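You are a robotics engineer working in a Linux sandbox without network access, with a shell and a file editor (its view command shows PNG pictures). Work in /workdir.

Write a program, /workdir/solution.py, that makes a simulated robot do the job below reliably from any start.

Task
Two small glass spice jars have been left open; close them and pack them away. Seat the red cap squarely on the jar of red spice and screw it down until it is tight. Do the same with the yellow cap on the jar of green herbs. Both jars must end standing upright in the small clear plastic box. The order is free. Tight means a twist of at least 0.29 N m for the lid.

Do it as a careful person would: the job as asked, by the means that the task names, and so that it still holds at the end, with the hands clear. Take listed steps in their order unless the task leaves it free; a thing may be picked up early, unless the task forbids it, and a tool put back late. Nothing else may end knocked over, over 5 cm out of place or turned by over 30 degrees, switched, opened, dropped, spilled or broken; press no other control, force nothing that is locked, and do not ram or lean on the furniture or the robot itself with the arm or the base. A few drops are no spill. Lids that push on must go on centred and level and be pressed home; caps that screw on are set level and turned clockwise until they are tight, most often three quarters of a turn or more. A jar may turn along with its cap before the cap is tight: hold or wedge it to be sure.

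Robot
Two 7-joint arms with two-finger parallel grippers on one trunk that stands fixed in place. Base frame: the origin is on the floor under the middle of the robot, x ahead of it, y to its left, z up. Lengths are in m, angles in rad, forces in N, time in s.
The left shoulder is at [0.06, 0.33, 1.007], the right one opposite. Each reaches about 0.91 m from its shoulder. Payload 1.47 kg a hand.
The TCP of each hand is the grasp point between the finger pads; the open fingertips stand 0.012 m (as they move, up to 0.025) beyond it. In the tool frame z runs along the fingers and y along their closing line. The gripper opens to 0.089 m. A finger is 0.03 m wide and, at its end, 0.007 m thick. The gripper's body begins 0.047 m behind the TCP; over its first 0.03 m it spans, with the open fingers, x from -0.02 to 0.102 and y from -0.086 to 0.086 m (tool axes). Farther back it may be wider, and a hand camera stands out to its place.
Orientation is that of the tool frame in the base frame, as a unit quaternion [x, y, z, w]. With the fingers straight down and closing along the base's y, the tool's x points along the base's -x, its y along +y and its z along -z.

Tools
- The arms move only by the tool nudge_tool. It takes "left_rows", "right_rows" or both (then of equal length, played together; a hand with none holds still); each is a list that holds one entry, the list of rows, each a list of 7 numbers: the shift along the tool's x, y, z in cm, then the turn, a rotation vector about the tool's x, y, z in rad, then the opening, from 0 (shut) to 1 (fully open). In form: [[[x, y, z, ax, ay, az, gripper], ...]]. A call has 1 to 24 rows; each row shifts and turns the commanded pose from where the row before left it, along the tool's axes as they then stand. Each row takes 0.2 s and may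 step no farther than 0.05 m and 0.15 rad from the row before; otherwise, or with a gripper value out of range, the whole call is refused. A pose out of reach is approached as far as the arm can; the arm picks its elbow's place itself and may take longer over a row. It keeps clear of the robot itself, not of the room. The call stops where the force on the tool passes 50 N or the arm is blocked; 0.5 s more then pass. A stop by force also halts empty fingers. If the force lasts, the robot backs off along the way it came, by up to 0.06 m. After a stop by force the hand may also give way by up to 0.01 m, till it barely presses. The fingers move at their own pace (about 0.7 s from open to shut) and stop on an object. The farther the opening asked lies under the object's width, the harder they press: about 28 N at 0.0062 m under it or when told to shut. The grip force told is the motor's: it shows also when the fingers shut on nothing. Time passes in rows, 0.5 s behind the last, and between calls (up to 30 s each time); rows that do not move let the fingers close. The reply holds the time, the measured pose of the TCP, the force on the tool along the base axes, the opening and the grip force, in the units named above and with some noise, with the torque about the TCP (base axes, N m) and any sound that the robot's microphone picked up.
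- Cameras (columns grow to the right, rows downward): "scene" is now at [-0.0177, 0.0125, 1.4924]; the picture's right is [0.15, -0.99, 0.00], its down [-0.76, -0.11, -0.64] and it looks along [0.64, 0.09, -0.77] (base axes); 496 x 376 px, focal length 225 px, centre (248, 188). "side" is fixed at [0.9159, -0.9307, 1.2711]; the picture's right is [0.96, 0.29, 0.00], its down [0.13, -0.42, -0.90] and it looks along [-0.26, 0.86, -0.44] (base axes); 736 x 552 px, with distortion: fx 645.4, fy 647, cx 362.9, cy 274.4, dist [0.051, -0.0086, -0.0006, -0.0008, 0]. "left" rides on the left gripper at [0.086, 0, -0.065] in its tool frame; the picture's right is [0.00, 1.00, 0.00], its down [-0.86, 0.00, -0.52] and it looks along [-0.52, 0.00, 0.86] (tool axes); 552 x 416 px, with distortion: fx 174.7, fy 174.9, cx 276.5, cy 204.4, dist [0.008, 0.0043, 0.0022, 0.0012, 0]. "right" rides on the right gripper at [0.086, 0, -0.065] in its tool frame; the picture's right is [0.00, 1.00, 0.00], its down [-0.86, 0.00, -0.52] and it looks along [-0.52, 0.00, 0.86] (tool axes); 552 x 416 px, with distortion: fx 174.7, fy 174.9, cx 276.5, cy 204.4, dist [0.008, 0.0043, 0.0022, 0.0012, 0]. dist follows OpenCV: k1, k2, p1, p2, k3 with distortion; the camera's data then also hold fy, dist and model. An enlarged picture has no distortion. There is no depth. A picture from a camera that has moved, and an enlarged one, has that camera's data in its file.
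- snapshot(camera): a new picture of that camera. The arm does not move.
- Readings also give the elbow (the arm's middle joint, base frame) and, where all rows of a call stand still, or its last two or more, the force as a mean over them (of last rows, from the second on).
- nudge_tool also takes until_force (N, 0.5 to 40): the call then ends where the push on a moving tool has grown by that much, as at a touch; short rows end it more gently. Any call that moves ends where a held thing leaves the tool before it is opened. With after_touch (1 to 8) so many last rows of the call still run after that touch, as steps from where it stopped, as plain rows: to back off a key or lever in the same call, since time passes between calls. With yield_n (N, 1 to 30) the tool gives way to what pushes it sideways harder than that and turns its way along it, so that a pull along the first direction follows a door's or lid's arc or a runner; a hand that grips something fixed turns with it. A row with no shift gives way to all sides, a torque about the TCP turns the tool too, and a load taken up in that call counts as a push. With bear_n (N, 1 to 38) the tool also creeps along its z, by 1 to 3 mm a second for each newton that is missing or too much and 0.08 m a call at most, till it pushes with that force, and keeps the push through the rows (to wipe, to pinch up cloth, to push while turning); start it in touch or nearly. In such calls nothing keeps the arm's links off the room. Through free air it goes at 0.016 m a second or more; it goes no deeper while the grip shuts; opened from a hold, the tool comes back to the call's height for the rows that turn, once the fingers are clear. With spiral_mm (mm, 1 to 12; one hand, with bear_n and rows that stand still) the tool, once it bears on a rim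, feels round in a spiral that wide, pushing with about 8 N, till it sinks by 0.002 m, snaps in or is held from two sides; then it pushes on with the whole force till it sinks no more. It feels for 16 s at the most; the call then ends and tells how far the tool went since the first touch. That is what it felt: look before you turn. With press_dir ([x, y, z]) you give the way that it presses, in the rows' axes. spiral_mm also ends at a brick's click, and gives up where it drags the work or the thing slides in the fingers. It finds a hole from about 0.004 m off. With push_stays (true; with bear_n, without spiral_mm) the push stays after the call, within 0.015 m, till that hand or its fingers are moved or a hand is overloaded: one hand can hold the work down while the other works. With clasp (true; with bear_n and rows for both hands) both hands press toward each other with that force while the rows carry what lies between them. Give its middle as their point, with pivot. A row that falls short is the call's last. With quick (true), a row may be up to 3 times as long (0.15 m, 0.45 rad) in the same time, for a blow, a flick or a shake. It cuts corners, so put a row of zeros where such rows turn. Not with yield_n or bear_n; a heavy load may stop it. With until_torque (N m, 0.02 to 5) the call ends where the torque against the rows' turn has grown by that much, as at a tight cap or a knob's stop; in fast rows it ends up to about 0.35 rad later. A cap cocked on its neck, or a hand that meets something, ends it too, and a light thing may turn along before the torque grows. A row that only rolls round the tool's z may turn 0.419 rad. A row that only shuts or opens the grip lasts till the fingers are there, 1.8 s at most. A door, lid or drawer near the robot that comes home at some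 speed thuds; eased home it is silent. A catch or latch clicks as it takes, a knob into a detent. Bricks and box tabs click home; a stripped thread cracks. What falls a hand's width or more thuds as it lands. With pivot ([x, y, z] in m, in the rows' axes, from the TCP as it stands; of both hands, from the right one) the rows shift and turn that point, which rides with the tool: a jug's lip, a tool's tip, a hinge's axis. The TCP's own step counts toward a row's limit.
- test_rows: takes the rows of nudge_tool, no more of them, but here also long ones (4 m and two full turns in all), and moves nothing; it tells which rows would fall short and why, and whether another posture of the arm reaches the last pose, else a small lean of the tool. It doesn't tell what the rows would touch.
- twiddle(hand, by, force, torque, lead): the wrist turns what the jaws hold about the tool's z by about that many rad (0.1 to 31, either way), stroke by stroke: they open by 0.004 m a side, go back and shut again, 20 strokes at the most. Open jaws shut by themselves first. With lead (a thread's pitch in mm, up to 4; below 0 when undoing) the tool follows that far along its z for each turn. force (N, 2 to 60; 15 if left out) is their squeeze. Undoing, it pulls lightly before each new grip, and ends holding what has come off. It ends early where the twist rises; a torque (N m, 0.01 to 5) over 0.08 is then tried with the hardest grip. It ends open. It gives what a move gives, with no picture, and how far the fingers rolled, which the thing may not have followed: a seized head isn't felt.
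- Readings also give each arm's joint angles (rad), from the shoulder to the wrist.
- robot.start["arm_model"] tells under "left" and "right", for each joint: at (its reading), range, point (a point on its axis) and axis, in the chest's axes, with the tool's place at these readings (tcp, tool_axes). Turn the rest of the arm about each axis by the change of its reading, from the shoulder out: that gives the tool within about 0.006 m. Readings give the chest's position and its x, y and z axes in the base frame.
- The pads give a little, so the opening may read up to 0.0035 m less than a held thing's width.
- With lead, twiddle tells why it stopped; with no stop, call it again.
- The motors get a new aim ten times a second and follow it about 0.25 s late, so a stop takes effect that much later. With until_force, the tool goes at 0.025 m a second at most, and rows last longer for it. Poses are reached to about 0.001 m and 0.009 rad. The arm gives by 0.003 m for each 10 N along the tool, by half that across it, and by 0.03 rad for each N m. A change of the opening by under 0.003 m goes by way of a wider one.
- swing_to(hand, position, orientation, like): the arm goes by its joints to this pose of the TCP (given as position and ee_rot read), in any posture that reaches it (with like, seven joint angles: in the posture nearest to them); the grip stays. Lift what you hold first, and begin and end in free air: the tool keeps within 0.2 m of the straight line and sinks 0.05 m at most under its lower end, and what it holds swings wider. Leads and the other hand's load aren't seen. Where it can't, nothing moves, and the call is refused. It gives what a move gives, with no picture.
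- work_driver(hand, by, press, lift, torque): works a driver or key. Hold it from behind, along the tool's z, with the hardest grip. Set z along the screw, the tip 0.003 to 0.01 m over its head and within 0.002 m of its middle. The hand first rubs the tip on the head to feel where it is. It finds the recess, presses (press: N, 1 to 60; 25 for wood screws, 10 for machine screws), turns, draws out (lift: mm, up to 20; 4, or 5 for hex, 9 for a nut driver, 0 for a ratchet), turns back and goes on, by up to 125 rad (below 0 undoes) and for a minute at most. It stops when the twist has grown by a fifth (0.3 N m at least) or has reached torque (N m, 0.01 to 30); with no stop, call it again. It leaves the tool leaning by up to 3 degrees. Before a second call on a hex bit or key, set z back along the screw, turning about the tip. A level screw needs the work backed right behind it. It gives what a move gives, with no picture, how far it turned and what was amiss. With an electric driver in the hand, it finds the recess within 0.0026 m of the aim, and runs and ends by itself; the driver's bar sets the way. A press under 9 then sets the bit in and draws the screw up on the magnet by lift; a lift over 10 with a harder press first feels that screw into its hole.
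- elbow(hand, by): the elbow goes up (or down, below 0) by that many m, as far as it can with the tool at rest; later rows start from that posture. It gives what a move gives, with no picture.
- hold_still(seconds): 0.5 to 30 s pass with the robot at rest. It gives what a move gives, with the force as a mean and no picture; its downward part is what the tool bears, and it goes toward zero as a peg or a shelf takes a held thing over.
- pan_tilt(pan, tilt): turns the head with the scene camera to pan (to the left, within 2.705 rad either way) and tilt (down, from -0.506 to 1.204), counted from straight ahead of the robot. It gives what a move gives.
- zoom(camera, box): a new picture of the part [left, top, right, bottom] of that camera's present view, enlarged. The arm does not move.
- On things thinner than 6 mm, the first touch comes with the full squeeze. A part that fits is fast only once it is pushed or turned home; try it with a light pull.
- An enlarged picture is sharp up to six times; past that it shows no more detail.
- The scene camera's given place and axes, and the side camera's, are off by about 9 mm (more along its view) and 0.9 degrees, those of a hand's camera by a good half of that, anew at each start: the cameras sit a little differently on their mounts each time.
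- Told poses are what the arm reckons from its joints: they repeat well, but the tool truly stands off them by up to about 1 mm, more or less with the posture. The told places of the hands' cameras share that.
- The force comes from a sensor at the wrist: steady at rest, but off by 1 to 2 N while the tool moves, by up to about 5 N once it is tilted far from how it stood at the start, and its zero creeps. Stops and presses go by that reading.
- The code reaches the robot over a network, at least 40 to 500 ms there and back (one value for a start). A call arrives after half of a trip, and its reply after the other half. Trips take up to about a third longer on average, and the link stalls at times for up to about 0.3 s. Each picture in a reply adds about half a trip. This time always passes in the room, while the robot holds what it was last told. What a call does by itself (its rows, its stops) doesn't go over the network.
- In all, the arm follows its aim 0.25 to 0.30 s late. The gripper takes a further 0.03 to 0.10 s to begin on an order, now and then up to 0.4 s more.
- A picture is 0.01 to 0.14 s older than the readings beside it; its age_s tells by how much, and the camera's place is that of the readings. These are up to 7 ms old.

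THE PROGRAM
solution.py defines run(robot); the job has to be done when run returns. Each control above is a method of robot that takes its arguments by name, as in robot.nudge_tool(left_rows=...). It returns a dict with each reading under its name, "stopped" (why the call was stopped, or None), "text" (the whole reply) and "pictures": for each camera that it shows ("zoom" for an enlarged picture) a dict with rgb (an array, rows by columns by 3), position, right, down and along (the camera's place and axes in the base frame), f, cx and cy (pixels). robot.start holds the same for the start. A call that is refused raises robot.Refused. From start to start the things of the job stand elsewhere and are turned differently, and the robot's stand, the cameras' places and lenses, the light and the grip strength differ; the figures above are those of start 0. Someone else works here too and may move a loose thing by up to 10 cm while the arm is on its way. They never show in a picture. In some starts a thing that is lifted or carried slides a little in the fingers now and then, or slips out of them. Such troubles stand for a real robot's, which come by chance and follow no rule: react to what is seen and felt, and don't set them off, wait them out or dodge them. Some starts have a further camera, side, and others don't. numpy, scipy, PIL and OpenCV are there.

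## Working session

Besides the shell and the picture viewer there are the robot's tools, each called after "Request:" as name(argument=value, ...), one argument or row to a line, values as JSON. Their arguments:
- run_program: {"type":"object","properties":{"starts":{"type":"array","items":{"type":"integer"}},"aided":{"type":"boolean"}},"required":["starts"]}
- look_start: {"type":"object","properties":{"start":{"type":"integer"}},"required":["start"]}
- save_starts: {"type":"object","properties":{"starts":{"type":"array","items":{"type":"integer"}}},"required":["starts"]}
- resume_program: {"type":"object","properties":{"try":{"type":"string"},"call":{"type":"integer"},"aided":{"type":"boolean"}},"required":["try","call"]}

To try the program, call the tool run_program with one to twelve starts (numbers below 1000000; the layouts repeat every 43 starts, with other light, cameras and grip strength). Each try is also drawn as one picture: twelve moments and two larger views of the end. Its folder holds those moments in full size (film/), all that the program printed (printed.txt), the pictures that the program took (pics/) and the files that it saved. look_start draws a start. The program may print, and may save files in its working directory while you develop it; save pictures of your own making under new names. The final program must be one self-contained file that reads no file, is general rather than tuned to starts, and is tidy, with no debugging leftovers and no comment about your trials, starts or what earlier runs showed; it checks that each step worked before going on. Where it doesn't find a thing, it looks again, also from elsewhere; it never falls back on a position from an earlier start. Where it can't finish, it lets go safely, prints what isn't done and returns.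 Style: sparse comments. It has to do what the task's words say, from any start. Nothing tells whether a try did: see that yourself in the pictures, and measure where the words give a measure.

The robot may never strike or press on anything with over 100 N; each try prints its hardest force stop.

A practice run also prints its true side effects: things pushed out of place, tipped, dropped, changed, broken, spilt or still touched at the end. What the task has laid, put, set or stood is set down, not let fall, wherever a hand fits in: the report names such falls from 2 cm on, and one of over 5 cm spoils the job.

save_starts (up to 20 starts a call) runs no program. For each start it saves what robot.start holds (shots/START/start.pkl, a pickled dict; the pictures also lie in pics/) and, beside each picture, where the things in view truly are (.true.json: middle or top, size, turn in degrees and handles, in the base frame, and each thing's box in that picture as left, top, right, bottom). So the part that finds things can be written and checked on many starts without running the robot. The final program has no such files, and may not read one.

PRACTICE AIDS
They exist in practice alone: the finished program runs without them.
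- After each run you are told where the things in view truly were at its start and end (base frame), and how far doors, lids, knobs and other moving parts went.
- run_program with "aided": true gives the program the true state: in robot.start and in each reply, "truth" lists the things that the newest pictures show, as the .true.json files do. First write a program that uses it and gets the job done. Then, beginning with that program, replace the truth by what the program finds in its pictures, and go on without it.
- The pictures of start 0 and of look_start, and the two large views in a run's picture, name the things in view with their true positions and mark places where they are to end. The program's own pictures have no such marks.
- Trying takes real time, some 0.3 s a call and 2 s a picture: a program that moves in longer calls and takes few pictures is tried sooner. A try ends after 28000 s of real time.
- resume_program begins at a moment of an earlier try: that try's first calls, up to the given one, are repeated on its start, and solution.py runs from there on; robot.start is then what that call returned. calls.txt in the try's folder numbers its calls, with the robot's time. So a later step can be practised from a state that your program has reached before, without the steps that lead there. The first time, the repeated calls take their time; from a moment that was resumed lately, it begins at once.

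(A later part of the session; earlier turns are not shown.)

View /workdir/v/a.png

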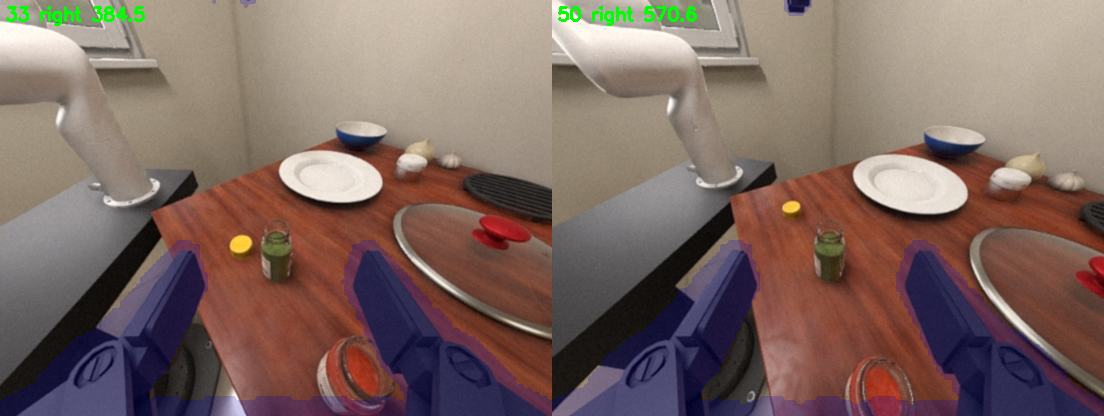

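```bash
cd /workdir && wc -l src/*.py && cat src/a_kin.py src/b_arm.py
```

```text
  153 src/a_kin.py
  143 src/b_arm.py
  170 src/c1_view.py
  275 src/c2_find.py
   97 src/c3_room.py
  150 src/d_plan.py
  112 src/e_look.py
  480 src/f_job.py
   39 src/x_base.py
   21 src/x_exp.py
   97 src/x_log.py
   57 src/x_sv.py
 1794 total
import cv2
import numpy as np
from scipy import ndimage, optimize, spatial
from scipy.spatial.transform import Rotation

UP = np.array([0.0, 0.0, 1.0])
DOWN = np.pi / 2
COMPASS = np.arange(12) * np.pi / 6
OPEN = 0.089
CAMERA = np.array([0.086, 0.0, -0.065])
GAZE = np.array([-0.24, 0.0, 0.97])

USUAL_TABLE = 0.76
JAR_R, JAR_H, MOUTH_R, CLOSED_H = 0.0215, 0.100, 0.0152, 0.104
CAP_R, CAP_H = 0.0195, 0.018
BOX_RIM, BOX_FLOOR, BOX_H, BOX_BASE = np.array([0.081, 0.045]), np.array([0.065, 0.029]), 0.061, 0.004


def first_of(option):
    return option[0]


def unit(v):
    return v / np.linalg.norm(v, axis=-1, keepdims=True)


def turn(vector):
    return Rotation.from_rotvec(vector).as_matrix()


def turn_of(matrix):
    return Rotation.from_matrix(matrix).as_rotvec()


def heading(angle):
    return np.array([np.cos(angle), np.sin(angle), 0.0])


def bearing(v):
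    return np.arctan2(v[1], v[0])


def wrap(angle):
    return (angle + np.pi) % (2 * np.pi) - np.pi


def facing(azimuth, pitch):
    """Tool axes with the fingers pointing along azimuth, pitched down, closing level."""
    z = np.cos(pitch) * heading(azimuth) - np.sin(pitch) * UP
    y = heading(azimuth - np.pi / 2)
    return np.column_stack([np.cross(y, z), y, z])


def line(a, b, n, radius):
    return [[*p, radius] for p in np.linspace(a, b, n)]


def fingertip(width):
    """How far the fingertips stand beyond the TCP."""
    return 0.025 - 0.013 * (width / OPEN) ** 3


def hand_balls(width):
    """Balls (x, y, z, radius) that cover the hand, in the tool frame."""
    w, tip = width / 2, fingertip(width)
    balls = line([0.045, 0, -0.108], [0.075, 0, -0.084], 3, 0.008) + [[0.088, 0, -0.070, 0.019]]
    balls += line([0, 0, -0.16], [0, 0, -0.25], 4, 0.044)
    balls += line([-0.041, 0, -0.098], [-0.041, 0, -0.114], 2, 0.019)
    balls += line([0, -0.033, -0.066], [0, 0.033, -0.066], 5, 0.023)
    balls += line([0, -0.026, -0.095], [0, 0.026, -0.095], 3, 0.031)
    balls += line([0, -0.014, -0.125], [0, 0.014, -0.125], 2, 0.038)
    for s in (-1, 1):
        balls += line([0, s * (w + 0.014), tip - 0.045], [0, s * (0.047 + 0.68 * w), tip - 0.078], 3, 0.012)
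        for x in (-0.011, 0, 0.011):
            balls += line([x, s * (w + 0.004), tip - 0.004], [x, s * (w + 0.008), tip - 0.036], 5, 0.005)
    return np.array(balls)


class Chain:
    """Kinematics of one arm; every method takes a stack of postures."""

    def __init__(self, start, side):
        model = start["arm_model"][side]
        axes, origin = np.array(start["chest axes"]).T, np.array(start["chest position"])
        self.zero = np.array(model["at"])
        self.low, self.high = np.array(model["range"]).T
        self.points = np.array(model["point"]) @ axes.T + origin
        self.axes = unit(np.array(model["axis"]) @ axes.T)
        self.tcp = axes @ model["tcp"] + origin
        self.tool = Rotation.from_matrix(axes @ np.array(model["tool_axes"]).T).as_matrix()
        self.shoulder = self.points[0]
        self.skew = np.array([np.cross(np.eye(3), a) for a in self.axes])
        p, a = self.points, self.axes
        crook = p[4] + a[4] * ((p[3] - p[4]) @ a[4]) * 0.75
        top = p[6] + a[6] * ((p[5] - p[6]) @ a[6])
        self.links = [
            (0, line(p[0] - 0.25 * UP, p[0], 5, 0.07) + line(p[1] - 0.06 * a[1], p[1] + 0.06 * a[1], 2, 0.065)),
            (2, line(0.7 * p[0] + 0.3 * p[2], p[2], 4, 0.06) + line(p[3] - 0.06 * a[3], p[3] + 0.06 * a[3], 3, 0.055)),
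            (4, line(p[3], crook, 3, 0.06)[1:] + line(crook, p[4], 5, 0.055)[1:]
             + line(p[5] - 0.05 * a[5], p[5] + 0.05 * a[5], 2, 0.045)),
            (5, line(p[5], top, 3, 0.045)[1:] + [[*(p[5] + p[6]) / 2, 0.04]]),
        ]

    def frames(self, q):
        d = np.atleast_2d(q) - self.zero
        R, t, out = np.broadcast_to(np.eye(3), (len(d), 3, 3)), np.zeros((len(d), 3)), []
        for j, K in enumerate(self.skew):
            step = np.eye(3) + np.sin(d[:, j, None, None]) * K + (1 - np.cos(d[:, j, None, None])) * (K @ K)
            at = R @ self.points[j] + t
            R = R @ step
            t = at - R @ self.points[j]
            out.append((R, t))
        return out

    def pose(self, q):
        R, t = self.frames(q)[-1]
        return R @ self.tcp + t, R @ self.tool

    def solve(self, q, p, R, rounds=12):
        """Nearest postures that reach the poses, and whether they do."""
        q = np.array(np.atleast_2d(q), float)
        for k in range(rounds + 1):
            frames = self.frames(q)
            tcp = frames[-1][0] @ self.tcp + frames[-1][1]
            error = np.hstack([p - tcp, 0.3 * turn_of(R @ (frames[-1][0] @ self.tool).swapaxes(1, 2))])
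            size = np.linalg.norm(error, axis=1)
            if k == rounds or size.max() < 2e-4:
                break
            J = np.empty((len(q), 6, 7))
            for j, (F, t) in enumerate(frames):
                axis = F @ self.axes[j]
                J[:, :3, j] = np.cross(axis, tcp - F @ self.points[j] - t)
                J[:, 3:, j] = 0.3 * axis
            damping = (1e-5 + 0.05 * size ** 2)[:, None, None] * np.eye(6)
            dq = (J.swapaxes(1, 2) @ np.linalg.solve(J @ J.swapaxes(1, 2) + damping, error[..., None]))[..., 0]
            dq *= np.minimum(1, 0.6 / (np.abs(dq).max(1, keepdims=True) + 1e-9))
            q = np.clip(q + dq, self.low, self.high)
        return q, size < 1e-3

    def slack(self, q):
        return np.minimum(q - self.low, self.high - q).min(-1)

    def stretch(self, q):
        R, t = self.frames(q)[4]
        return np.linalg.norm(R @ self.points[5] + t - self.shoulder, axis=1)

    def balls(self, q, hand):
        """Centres and radii of the balls that cover the arm, followed by those of the hand."""
        frames = self.frames(q)
        hand = np.column_stack([hand[:, :3] @ self.tool.T + self.tcp, hand[:, 3]])
        parts = [(j, np.array(b)) for j, b in self.links] + [(6, hand)]
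        centres = [b[:, :3] @ frames[j][0].swapaxes(1, 2) + frames[j][1][:, None] for j, b in parts]
        return np.concatenate(centres, 1), np.concatenate([b[:, 3] for _, b in parts])


class Failed(Exception):
    """A step did not work out."""


class Blocked(Failed):
    """There is no way to do a step; nothing was moved."""


class Link:
    """Calls the robot and keeps its newest readings."""

    def __init__(self, robot):
        self.robot, self.last = robot, dict(robot.start)

    def call(self, name, **arguments):
        try:
            reply = getattr(self.robot, name)(**arguments)
        except self.robot.Refused as why:
            raise Blocked(f"{name} was refused: {why}")
        self.last.update(reply)
        return reply


class Load:
    """A thing in a hand, with its pose in the tool frame."""

    def __init__(self, thing, tool, pose):
        (p, R), (q, Q) = tool, pose
        self.thing, self.p, self.R, self.trail = thing, (q - p) @ R, R.T @ Q, []

    def pose(self, p, R):
        return p + R @ self.p, R @ self.R

    def tool(self, foot, axes):
        """The tool's pose that brings the thing to this one."""
        R = axes @ self.R.T
        return foot - R @ self.p, R

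    def refit(self, arm, view):
        """Find how the thing sits in the fingers now: it may have slid along them or tipped between them."""
        p, R = arm.here
        pivot = self.p + self.R[:, 2] * np.clip(-self.p @ self.R[:, 2], 0, self.thing.height)

        def local(X):
            tips = turn(X[:, 3:] * [0, 1, 0])
            return pivot + tips @ (self.p - pivot) + X[:, :3], tips @ self.R

        def poses(X):
            feet, axes = local(X)
            return p + feet @ R.T, R @ axes

        x = settle(self.thing.parts, [view], poses, np.zeros(4), [0.01, 0.004, 0.01, 0.2])[None]
        seen = likeness(self.thing.parts, [view], *poses(x)) > self.thing.least
        if seen:
            self.p, self.R = (stack[0] for stack in local(x))
        return seen

    def balls(self):
        balls = self.thing.balls()
        return np.column_stack([balls[:, :3] @ self.R.T + self.p, balls[:, 3]])


class Arm(Chain):
    def __init__(self, link, side):
        super().__init__(link.robot.start, side)
        self.link, self.side = link, side
        self.opening = self.width
        self.mount, self.cast = np.zeros(6), None
        self.load = self.other = None

    def reading(self, name):
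        return np.array(self.link.last[f"{self.side}_{name}"], float)

    p = property(lambda self: self.reading("position"))
    R = property(lambda self: Rotation.from_quat(self.reading("ee_rot")).as_matrix())
    q = property(lambda self: self.reading("joint angles"))
    width = property(lambda self: float(self.reading("gripper_width")))
    here = property(lambda self: (self.p, self.R))

    def hand(self):
        return np.vstack([hand_balls(self.width)] + ([self.load.balls()] if self.load else []))

    def shape(self, q=None, hand=None):
        centres, radii = self.balls(self.q if q is None else q, self.hand() if hand is None else hand)
        return centres[0], radii

    def follow(self, poses, **options):
        """Run one row for each pose; tell why they were stopped, if so."""
        rows = [[*(100 * (q - p) @ R).tolist(), *turn_of(R.T @ Q).tolist(), min(self.opening / OPEN, 1.0)]
                for (p, R), (q, Q) in zip([self.here] + poses, poses)]
        options = {name: value for name, value in options.items() if value is not None}
        size = int(np.ceil(len(rows) / np.ceil(len(rows) / 24)))
        for k in range(0, len(rows), size):
            stopped = self.link.call("nudge_tool", **{f"{self.side}_rows": [rows[k:k + size]]}, **options)["stopped"]
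            if stopped:
                return stopped
        return None

    def towards(self, p, R=None, step=0.02, **options):
        start, axes = self.here
        angle = np.zeros(3) if R is None else turn_of(axes.T @ R)
        n = int(max(np.linalg.norm(p - start) / step, np.linalg.norm(angle) / 0.12)) + 1
        return self.follow([(start + t * (p - start), axes @ turn(t * angle)) for t in np.arange(1, n + 1) / n], **options)

    def move(self, p, R=None, step=0.02, **options):
        stopped = self.towards(p, R, step, **options)
        if stopped or np.linalg.norm(self.p - p) > 0.006:
            raise Failed(f"the {self.side} hand did not get there: {stopped or 'out of reach'}")

    def lower(self, depth, force=3.0):
        """Go down until something is touched; tell whether it was."""
        return bool(self.towards(self.p - depth * UP, step=0.002, until_force=force))

    def grip(self, opening):
        self.opening = opening
        self.follow([self.here])

    def holds(self):
        return self.opening == 0 and self.width > 0.03

    def shut_on(self, thing):
        self.grip(0.0)
        if not 0.034 < self.width < 0.046:
            raise Failed(f"the grip on the {thing.name} reads {self.width:.3f} m")

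    def swing(self, q):
        """Go to the posture by the joints; tell whether the arm got there."""
        p, R = self.pose(q)
        try:
            reply = self.link.call("swing_to", hand=self.side, position=p[0].tolist(),
                                   orientation=Rotation.from_matrix(R[0]).as_quat().tolist(), like=q.tolist())
        except Blocked:
            return False
        if reply["stopped"]:
            raise Failed(f"the {self.side} arm was stopped: {reply['stopped']}")
        return np.abs(self.q - q).max() < 0.3

    def twist(self):
        """The clockwise torque that the hand exerts about the vertical, at rest."""
        self.link.call("hold_still", seconds=0.5)
        return self.reading("ft_torque")[2]
```

```bash
cd /workdir && cat src/c1_view.py src/c2_find.py
```

```text
def ramp(x, zero, one):
    return np.clip((x - zero) / (one - zero), 0, 1)


def hue(a, b):
    """From 0 (red) to 1 (yellow); glare leaves it as it is."""
    return (1 - np.exp(-b)) / np.maximum(np.exp(a) - np.exp(-b), 0.05)


# Colours by log(R/G), log(G/B) and log brightness against the table's.
WOOD = np.array([0.63, 0.30])
COLOURS = {
    "red": lambda a, b, v: ramp(hue(a, b), 0.155, 0.095) * ramp(a + 0.4 * v, 0.25, 0.45) * ramp(v, -1.5, -1.0),
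    "glass": lambda a, b, v: ramp(np.hypot(a, b), 0.75, 0.2),
    "yellow": lambda a, b, v: ramp(b - a, 0.0, 0.25) * ramp(a + 0.3 * v, 0.05, 0.17) * ramp(v, -0.7, -0.4),
    "spice": lambda a, b, v: ramp(a + 0.15 * v, 0.68, 0.82) * ramp(b, 0.12, 0.22) * ramp(v, -1.0, -0.6),
    "herbs": lambda a, b, v: ramp(b - a, 0.12, 0.32) * ramp(a + 0.3 * v, 0.22, 0.1),
    "haze": lambda a, b, v: ramp(a, 0.48, 0.33) * ramp(b, 0.25, 0.15) * ramp(v, -0.9, -0.6) * ramp(v, 0.85, 0.65),
    "label": lambda a, b, v: ramp(a, 0.42, 0.28) * ramp(b, 0.35, 0.22) * ramp(v, -0.8, -0.4),
    "table": lambda a, b, v: ramp(a, 0.33, 0.43) * ramp(a - b, 0.65, 0.52) * ramp(b, 0.08, 0.15) * ramp(v, -1.4, -1.0),
}


class View:
    """One picture with its camera, and the robot's own balls at that moment."""

    def __init__(self, picture, side=None, mount=np.zeros(6), cast=None, own=()):
        self.rgb, self.side = picture["rgb"].astype(np.float32), side
        self.told = np.array(picture["position"]), np.column_stack([picture[k] for k in ("right", "down", "along")])
        self.f = np.array([picture["f"], picture.get("fy", picture["f"])])
        self.centre = np.array([picture["cx"], picture["cy"]]) - 0.5
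        self.dist = np.array(picture.get("dist", np.zeros(5)), float)
        self.size = np.array(self.rgb.shape[1::-1])
        self.remount(mount)
        self.open = self.unhidden(own)
        light = np.log(cv2.GaussianBlur(self.rgb, (0, 0), max(0.7, self.f[0] / 500)) + 4)
        self.tint = np.dstack([light[..., 0] - light[..., 1], light[..., 1] - light[..., 2], light[..., 0]])
        wood = self.woody()
        self.wood = np.median(self.tint[wood], 0) if wood.mean() > 0.03 else np.float32([*WOOD, 4.8])
        self.cast, self.maps = self.wood[:2] - WOOD if cast is None else cast, {}

    def placed(self, mount):
        return self.told[0] + self.told[1] @ mount[:3], self.told[1] @ turn(mount[3:])

    def remount(self, mount):
        self.eye, self.axes = self.placed(mount)

    def project(self, points):
        local = (points - self.eye) @ self.axes
        depth = np.maximum(local[..., 2], 1e-3)
        x, y = np.clip(local[..., 0] / depth, -3, 3), np.clip(local[..., 1] / depth, -3, 3)
        k1, k2, p1, p2, k3 = self.dist
        r = x * x + y * y
        radial = 1 + r * (k1 + r * (k2 + r * k3))
        u = x * radial + 2 * p1 * x * y + p2 * (r + 2 * x * x)
        v = y * radial + 2 * p2 * x * y + p1 * (r + 2 * y * y)
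        return np.where(local[..., 2:] > 1e-3, np.stack([u, v], -1) * self.f + self.centre, -100)

    def rays(self, pixels):
        flat = cv2.undistortPoints(((pixels - self.centre) / self.f).reshape(-1, 1, 2), np.eye(3), self.dist)[:, 0]
        return unit(np.column_stack([flat, np.ones(len(flat))])) @ self.axes.T

    def unhidden(self, own):
        columns, rows = self.size // 4
        pixels = (np.stack(np.meshgrid(np.arange(columns), np.arange(rows)), -1) + 0.5) * self.size / [columns, rows]
        rays, free = self.rays(pixels), np.ones(rows * columns, bool)
        for centres, radii in own:
            offsets = centres - self.eye
            far = np.linalg.norm(offsets, axis=1)
            ahead = (far > radii + 0.012) & (offsets @ self.axes[:, 2] > 0)
            sine = np.minimum((radii[ahead] + 0.004) / far[ahead], 1)
            free &= (rays @ unit(offsets[ahead]).T < np.sqrt(1 - sine ** 2)).all(1)
        return cv2.resize(free.reshape(rows, columns).astype(np.float32), tuple(self.size))

    def read(self, image, pixels):
        flat = pixels.reshape(-1, 2).astype(np.float32)
        padded = np.resize(flat, (len(flat) // 1000 + 1, 1000, 2))
        values = cv2.remap(image, padded, None, cv2.INTER_LINEAR)
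        return values.reshape(-1, *image.shape[2:])[:len(flat)].reshape(*pixels.shape[:-1], *image.shape[2:])

    def at(self, image, points):
        return self.read(image, self.project(points))

    def woody(self):
        red, warm, light = self.tint.transpose(2, 0, 1)
        return (red > 0.38) & (red < 0.95) & (warm > 0.2 * red) & (warm < 0.55) & (light > 3.7) & (self.open > 0.5)

    def colour(self, *names):
        """How well each pixel fits one of the named colours, with the camera's cast taken out."""
        if names not in self.maps:
            tint = (self.tint - np.float32([*self.cast, self.wood[2]])).transpose(2, 0, 1)
            self.maps[names] = np.max([COLOURS[name](*tint) for name in names], 0).astype(np.float32)
        return self.maps[names]


def plane(xs, ys, z):
    return np.stack(np.meshgrid(xs, ys, [z], indexing="ij"), -1)[:, :, 0]


def grain(view, grid):
    """The table's grain as this view shows it on the grid, and where it is shown well."""
    pixels = view.project(grid)
    light = view.read(np.log(view.rgb.sum(2) + 12), pixels)
    offsets = view.eye - grid
    clear = (view.read(view.woody().astype(np.float32), pixels) > 0.9) & (np.linalg.norm(offsets, axis=2) < 0.6)
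    weight = ndimage.binary_erosion(clear, iterations=2).astype(np.float32)
    fine, coarse = (cv2.GaussianBlur(light * weight, (0, 0), s) / (cv2.GaussianBlur(weight, (0, 0), s) + 1e-4) for s in (1, 5))
    return (fine - coarse) * weight, weight


def grain_matches(views, grid, reach):
    """Rays of the same table spots in pairs of views."""
    half, found = 18, []
    edge = half + reach
    grains = [grain(view, grid) for view in views]
    cover = np.array([cv2.blur(weight, (2 * half + 1,) * 2) for _, weight in grains])
    for i in range(edge, grid.shape[0] - edge, half):
        for j in range(edge, grid.shape[1] - edge, half):
            seeing = np.flatnonzero(cover[:, i, j] > 0.85)
            for a, b in ((a, b) for a in seeing for b in seeing if a < b):
                patch = grains[a][0][i - half:i + half + 1, j - half:j + half + 1]
                fit = cv2.matchTemplate(grains[b][0][i - edge:i + edge + 1, j - edge:j + edge + 1], patch, cv2.TM_CCOEFF_NORMED)
                u, v = np.unravel_index(fit.argmax(), fit.shape)
                if fit[u, v] < 0.6 or not (0 < u < 2 * reach and 0 < v < 2 * reach):
                    continue
                slope = np.gradient(fit[u - 1:u + 2, v - 1:v + 2].astype(float))
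                cross = (slope[0][1, 2] - slope[0][1, 0]) / 2
                bend = -np.array([[2 * (slope[0][2, 1] - slope[0][1, 1]), cross], [cross, 2 * (slope[1][1, 2] - slope[1][1, 1])]])
                if np.linalg.eigvalsh(bend)[0] < 1e-3:
                    continue
                shift = np.array([u, v]) - reach + np.linalg.solve(bend, [slope[0][1, 1], slope[1][1, 1]])
                there = grid[i, j] + [*shift * (grid[1, 0, 0] - grid[0, 0, 0]), 0]
                found.append((a, b, (grid[i, j] - views[a].eye) @ views[a].axes, (there - views[b].eye) @ views[b].axes,
                              np.linalg.cholesky(bend / 0.1).T))
    return [np.array(column) for column in zip(*found)]


def calibrate(views, level):
    """How each hand camera sits on its mount, and the table's height, from the grain seen in several views."""
    sides = ("left", "right")
    middle = np.mean([view.eye for view in views], 0)
    span = np.arange(-0.6, 0.6, 0.002)
    x = np.append(np.zeros(12), level)
    spread = np.array(([0.004] * 3 + [0.007] * 3) * 2 + [0.03])
    start = x.copy()

    def mounts(x):
        return {side: x[6 * k:6 * k + 6] for k, side in enumerate(sides)}

    def misfit(x):
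        eyes, axes = map(np.array, zip(*(view.placed(mounts(x)[view.side]) for view in views)))
        spots = []
        for index, local in ((a, rays_a), (b, rays_b)):
            rays = np.einsum("nij,nj->ni", axes[index], local)
            spots.append(eyes[index] + rays * ((x[12] - eyes[index, 2]) / rays[:, 2])[:, None])
        shrink = (middle[2] - level) / (middle[2] - x[12])
        error = np.einsum("nij,nj->ni", weights, (spots[0] - spots[1])[:, :2]) * shrink
        return np.concatenate([error.ravel() / 0.0006, (x - start) / spread])

    for reach, scale in ((14, 3.0), (6, 1.0), (3, 1.0)):
        matches = grain_matches(views, plane(middle[0] + span, middle[1] + span, x[12]), reach)
        if not matches or len(matches[0]) < 60:
            raise Failed("too little of the table is in view to calibrate the cameras")
        a, b, rays_a, rays_b, weights = matches
        x = optimize.least_squares(misfit, x, x_scale=spread, loss="cauchy", f_scale=scale).x
        for view in views:
            view.remount(mounts(x)[view.side])
    return mounts(x), x[12]


def ring(radius, z, half=(0, 0)):
    """A circle, or a rectangle with its corners rounded by the radius."""
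    angles = (np.arange(32) + 0.5) * np.pi / 16
    around = np.column_stack([np.cos(angles), np.sin(angles)])
    return np.column_stack([radius * around + np.sign(around) * half, np.full(32, z)])


def drum(radius, low, high):
    return np.vstack([ring(radius, low), ring(radius, high)])


def lattice(*spans):
    return np.stack(np.meshgrid(*spans, indexing="ij"), -1).reshape(-1, len(spans))


def placed(points, P, R):
    return points @ R.swapaxes(-1, -2) + P[..., None, :]


class Part:
    """A convex solid, the colours along its outline, and spots that show the first of them.

    Its measures take a view and a stack of poses, and give a share and how much of it could be seen.
    """

    def __init__(self, corners, colours, spots):
        self.corners, self.colours, self.spots = corners, colours, spots

    def outline(self, view, P, R):
        """Pixels of the outline at nearby poses, and the pixel step per metre outward."""
        p, axes = P[len(P) // 2], R[len(P) // 2]
        pixels = view.project(placed(self.corners, p, axes))
        hull = cv2.convexHull(pixels.astype(np.float32), returnPoints=False)[:, 0]
        hull = np.append(hull, hull[0])
        sides = np.diff(pixels[hull], axis=0)
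        arc = np.append(0, np.cumsum(np.linalg.norm(sides, axis=1) + 1e-9))
        along = (np.arange(64) + 0.5) / 64 * arc[-1]
        points = np.column_stack([np.interp(along, arc, column) for column in self.corners[hull].T])
        outward = unit(sides[np.searchsorted(arc, along) - 1] @ [[0, -1], [1, 0]] + 1e-12)
        depth = np.maximum((placed(points, p, axes) - view.eye) @ view.axes[:, 2], 0.02)
        return view.project(placed(points, P, R)), outward * view.f[0] / depth[:, None]

    def filled(self, view, P, R):
        pixels = view.project(placed(self.spots, P, R))
        seen = view.read(view.open, pixels)
        return (seen * view.read(view.colour(self.colours[0]), pixels)).mean(1), seen.mean(1)

    def edged(self, view, P, R, blur=0.003):
        pixels, outward = self.outline(view, P, R)
        step = outward * np.maximum(blur, 1.1 / np.linalg.norm(outward, axis=1))[:, None]
        inner, outer = pixels - step, pixels + step
        seen = view.read(view.open, inner) * view.read(view.open, outer)
        change = np.linalg.norm((view.read(view.tint, inner) - view.read(view.tint, outer)) * [1, 1, 0.5], axis=2)
        return (seen * view.read(view.colour(*self.colours), inner) * change / (change + 0.2)).mean(1), seen.mean(1)

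    def alone(self, view, P, R):
        pixels, outward = self.outline(view, P, R)
        seen = view.read(view.open, pixels + 0.009 * outward)
        return (seen * (1 - view.read(view.colour(self.colours[0]), pixels + 0.009 * outward))).mean(1), seen.mean(1)


class Rim:
    """The glass ring of an open jar's mouth."""

    def edged(self, view, P, R, blur=0.003):
        pixel = np.linalg.norm(P[0] + JAR_H * R[0, :, 2] - view.eye) / view.f[0]
        step = 0.0015 + max(blur, 1.5 * pixel)
        inner, on, outer = (view.project(placed(ring(MOUTH_R + d, JAR_H - 0.001), P, R)) for d in (-step, 0, step))
        glass = view.colour("glass")
        ridge = view.read(glass, on) - (view.read(glass, inner) + view.read(glass, outer)) / 2
        seen = view.read(view.open, on)
        return (seen * np.tanh(3 * ridge)).mean(1), seen.mean(1)


def agreement(measure, views, P, R, **options):
    """Mean of a measure over the views that show the poses, near views counting more."""
    total, weight = np.zeros(len(P)), np.full(len(P), 0.15)
    for view in views:
        share, seen = measure(view, P, R, **options)
        near = np.clip(0.35 / np.linalg.norm(P - view.eye, axis=1), 0, 1.5) ** 2
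        total, weight = total + near * share, weight + near * seen
    return total / weight


def likeness(parts, views, P, R, blur=0.003):
    edges = max(np.mean([agreement(part.edged, views, P, R, blur=blur) for part in parts]), 0)
    return np.sqrt(edges * agreement(parts[0].filled, views, P, R) * agreement(parts[0].alone, views, P, R))[0]


def settle(parts, views, poses, x, spread):
    """Refine the numbers x of a pose on ever finer lattices."""
    x, spread = np.array(x, float), np.array(spread, float)
    size = 7 if np.count_nonzero(spread) < 3 else 5
    steps = lattice(*(np.linspace(-1, 1, size) if free else [0] for free in spread))
    while spread[0] > 0.0003:
        P, R = poses(x + steps * spread)
        blur = np.clip(0.6 * spread[0], 0.001, 0.008)
        x = x + spread * steps[sum(agreement(part.edged, views, P, R, blur=blur) for part in parts).argmax()]
        spread *= 2.8 / size
    return x


def cap_part(colour, low=0.0):
    return Part(drum(CAP_R, low, low + CAP_H), [colour], np.vstack([ring(0.012, low + CAP_H)[::4], [0, 0, low + CAP_H / 2]]))


class Thing:
    """One of the job's things, and how it was last seen: p is the middle of its foot, R are its axes."""

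    SPACING, HALO, CROWDED, TILTS = 0.007, 3.0, 0.5, [0]

    def __init__(self, name, parts, radius, height, least):
        self.name, self.parts, self.radius, self.height, self.least = name, parts, radius, height, least
        self.p, self.R, self.moves = None, np.eye(3), 0

    middle = property(lambda self: self.p + self.R[:, 2] * self.height / 2)
    tilt = property(lambda self: np.arccos(np.clip(self.R[2, 2], -1, 1)))
    upright = property(lambda self: self.tilt < 0.1)

    def poses(self, X, level):
        """Feet and axes for rows of x and y of its middle, yaw and tilt, as it rests on that level."""
        R = turn(X[:, 2:3] * UP) @ turn(X[:, 3:] * [0, 1, 0])
        rest = self.radius * np.abs(np.sin(X[:, 3])) + self.height / 2 * np.abs(np.cos(X[:, 3]))
        return np.column_stack([X[:, :2], level + rest]) - R[:, :, 2] * self.height / 2, R

    def yaws(self, tilt):
        return COMPASS if np.sin(tilt) > 0.1 else [0]

    def fit(self, views, room, x):
        """The best resting pose near x, and how well it fits the views."""
        level = room.floor(self, np.array([[*x[:2], 0]]))[0]
        spread = [0.012, 0.012, 0.3 * (len(self.yaws(x[3])) > 1), 0.25 * (0.1 < x[3] < 1.5)]
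        x = settle(self.parts, views, lambda X: self.poses(X, level), x, spread)
        P, R = self.poses(x[None], level)
        return likeness(self.parts, views, P, R), P[0], R[0]

    def adopt(self, fit, p, R):
        if fit > self.least:
            self.p, self.R = p, R
        return fit > self.least

    def stance(self):
        return [*self.middle[:2], bearing(self.R[:, 1]) - np.pi / 2, self.tilt]

    def confirm(self, views, room):
        """Refine its place, if the views show it about where it is thought to be."""
        return self.adopt(*self.fit(views, room, self.stance()))

    def strayed(self, views, room):
        """Whether the views show it somewhere else instead."""
        if self.fit(views, room, self.stance())[0] > 0.8 * self.least:
            return False
        fit, p, _ = self.search(views, room, self.tilt, self.p)
        return fit > 1.2 * self.least and np.linalg.norm(p - self.p) > 0.02

    def search(self, views, room, tilt, near=None):
        """Its best fit with that tilt: on all the open table, or within 0.13 m of a place."""
        low, high = room.bounds() if near is None else (near[:2] - 0.13, near[:2] + 0.13)
        X = lattice(*(np.arange(a, b, self.SPACING) for a, b in zip(low, high)))
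        X = X[(room.read(room.edge, X) > 0.005) & (room.read(room.bulky, X) < self.CROWDED)]
        X = np.vstack([np.column_stack([X, np.tile([yaw, tilt], (len(X), 1))]) for yaw in self.yaws(tilt)])
        if not len(X):
            return 0, None, None
        P, R = self.poses(X, room.level)
        first = self.parts[0]
        centre = first.spots.mean(0)
        around = Part(None, first.colours, centre + (first.spots[::2] - centre) * [self.HALO, self.HALO, 1])
        promise = agreement(first.filled, views, P, R) * (1 - agreement(around.filled, views, P, R))
        guesses = []
        while promise.max() > 0.1 and len(guesses) < 30:
            i = promise.argmax()
            guesses.append((likeness(self.parts, views, P[i, None], R[i, None], 0.005), i))
            promise[np.linalg.norm(P - P[i], axis=1) < 0.6 * self.radius] = 0
        return max([self.fit(views, room, X[i]) for _, i in sorted(guesses)[-4:]], key=first_of, default=(0, None, None))

    def find(self, views, room, tilts=(0,)):
        return self.adopt(*max([self.search(views, room, tilt) for tilt in tilts], key=first_of))

    def distance(self, points):
        local = (points - self.p) @ self.R
        beside = np.hypot(local[..., 0], local[..., 1]) - self.radius
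        beyond = np.abs(local[..., 2] - self.height / 2) - self.height / 2
        return np.hypot(np.maximum(beside, 0), np.maximum(beyond, 0))

    def covers(self, points, margin):
        return self.distance(points) < margin

    def balls(self):
        """Balls that cover it, in its own frame."""
        layers = np.linspace(0.009, self.height - 0.009, int(self.height / 0.02) + 1)
        return np.array([[*p, 0.009] for z in layers for p in ring(self.radius - 0.008, z)[::4]])


class Cap(Thing):
    TILTS = [0, np.pi / 2]

    def __init__(self, colour):
        super().__init__(f"{colour} cap", [cap_part(colour)], CAP_R, CAP_H, 0.45)
        self.colour, self.worn = colour, False

    def find(self, views, room, tilts=(0,)):
        return self.worn or super().find(views, room, tilts)

    def grips(self):
        """Pitch, height and depth of the grips that suit it, the best first."""
        grips = [(pitch, 0.0025 + 0.01 * np.sin(pitch) + 0.015 * np.cos(pitch), 0.014) for pitch in (DOWN, 1.15, 0.85, 0.55)]
        return grips if self.tilt < 2 else [(pitch - np.pi, CAP_H - height, depth) for pitch, height, depth in grips]


class Jar(Thing):
    TILTS = [0, np.pi / 2]

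    def __init__(self, contents, cap):
        self.body = Part(drum(JAR_R - 0.001, 0.002, 0.067), [contents, "label"], np.vstack([ring(0.01, 0.066)[::4], [0, 0, 0.066]]))
        self.top = cap_part(cap.colour, CLOSED_H - CAP_H)
        super().__init__(f"jar of {contents}", [self.body, Rim()], JAR_R, JAR_H, 0.29)
        self.cap, self.tight, self.turned, self.setbacks = cap, False, 0.0, 0

    capped = property(lambda self: self.cap.worn)

    def wear_cap(self, worn):
        self.cap.worn, self.height = worn, CLOSED_H if worn else JAR_H
        self.parts = [self.top, self.body] if worn else [self.body, Rim()]
        if worn:
            self.cap.p = None

    def find(self, views, room, tilts=(0,)):
        """A cap that is not tight may have come off, and one that is missing may have landed on the jar."""
        if self.tight or self.cap.p is not None:
            return super().find(views, room, tilts)
        fits = []
        for worn in (False, True):
            self.wear_cap(worn)
            fits.append(max([self.search(views, room, tilt) for tilt in tilts], key=first_of))
        fit, p, R = max(fits, key=first_of)
        self.wear_cap(fit > self.least and likeness([self.top], views, p[None], R[None], 0.005) > self.cap.least)
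        return self.adopt(fit, p, R)

    def grips(self):
        heights = [0.052] if not self.upright else [0.068, 0.093] if self.tight else [0.066]
        return [(pitch, height, 0.01) for pitch in (DOWN, 1.15, 0.85, 0.6, 0.42, 0.28) for height in heights]

    def mouth(self, view):
        """The middle of its rim, as this close view shows it."""
        def poses(X):
            return X, np.tile(np.eye(3), (len(X), 1, 1))

        return settle([Rim()], [view], poses, self.p, [0.006, 0.006, 0.002]) + JAR_H * UP


class Box(Thing):
    SPACING, HALO, CROWDED = 0.015, 2.0, 2.0

    def __init__(self):
        rim, floor = ring(0.02, BOX_H, BOX_RIM - 0.02), ring(0.015, 0.0, BOX_FLOOR - 0.013)
        walls = Part(np.vstack([rim, floor]), ["haze"], (0.7 * rim + 0.3 * floor)[::2] * [0.92, 0.86, 1])
        super().__init__("box", [walls], BOX_RIM[0], BOX_H, 0.42)

    def yaws(self, tilt):
        return COMPASS[:6]

    def outside(self, points, rise):
        """Signed distance from the walls at that share of their height."""
        corner = np.abs((points - self.p) @ self.R[:, :2]) - BOX_FLOOR - rise * (BOX_RIM - BOX_FLOOR) + 0.015
        return np.linalg.norm(np.maximum(corner, 0), axis=-1) + np.minimum(corner.max(-1), 0) - 0.015

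    def distance(self, points):
        height = points[..., 2] - self.p[2]
        wall = np.hypot(self.outside(points, np.clip(height / BOX_H, 0, 1)[..., None]), np.maximum(height - BOX_H, 0))
        return np.minimum(wall, np.hypot(self.outside(points, 1), height - BOX_H))

    def covers(self, points, margin):
        return self.outside(points, 1) < margin
```

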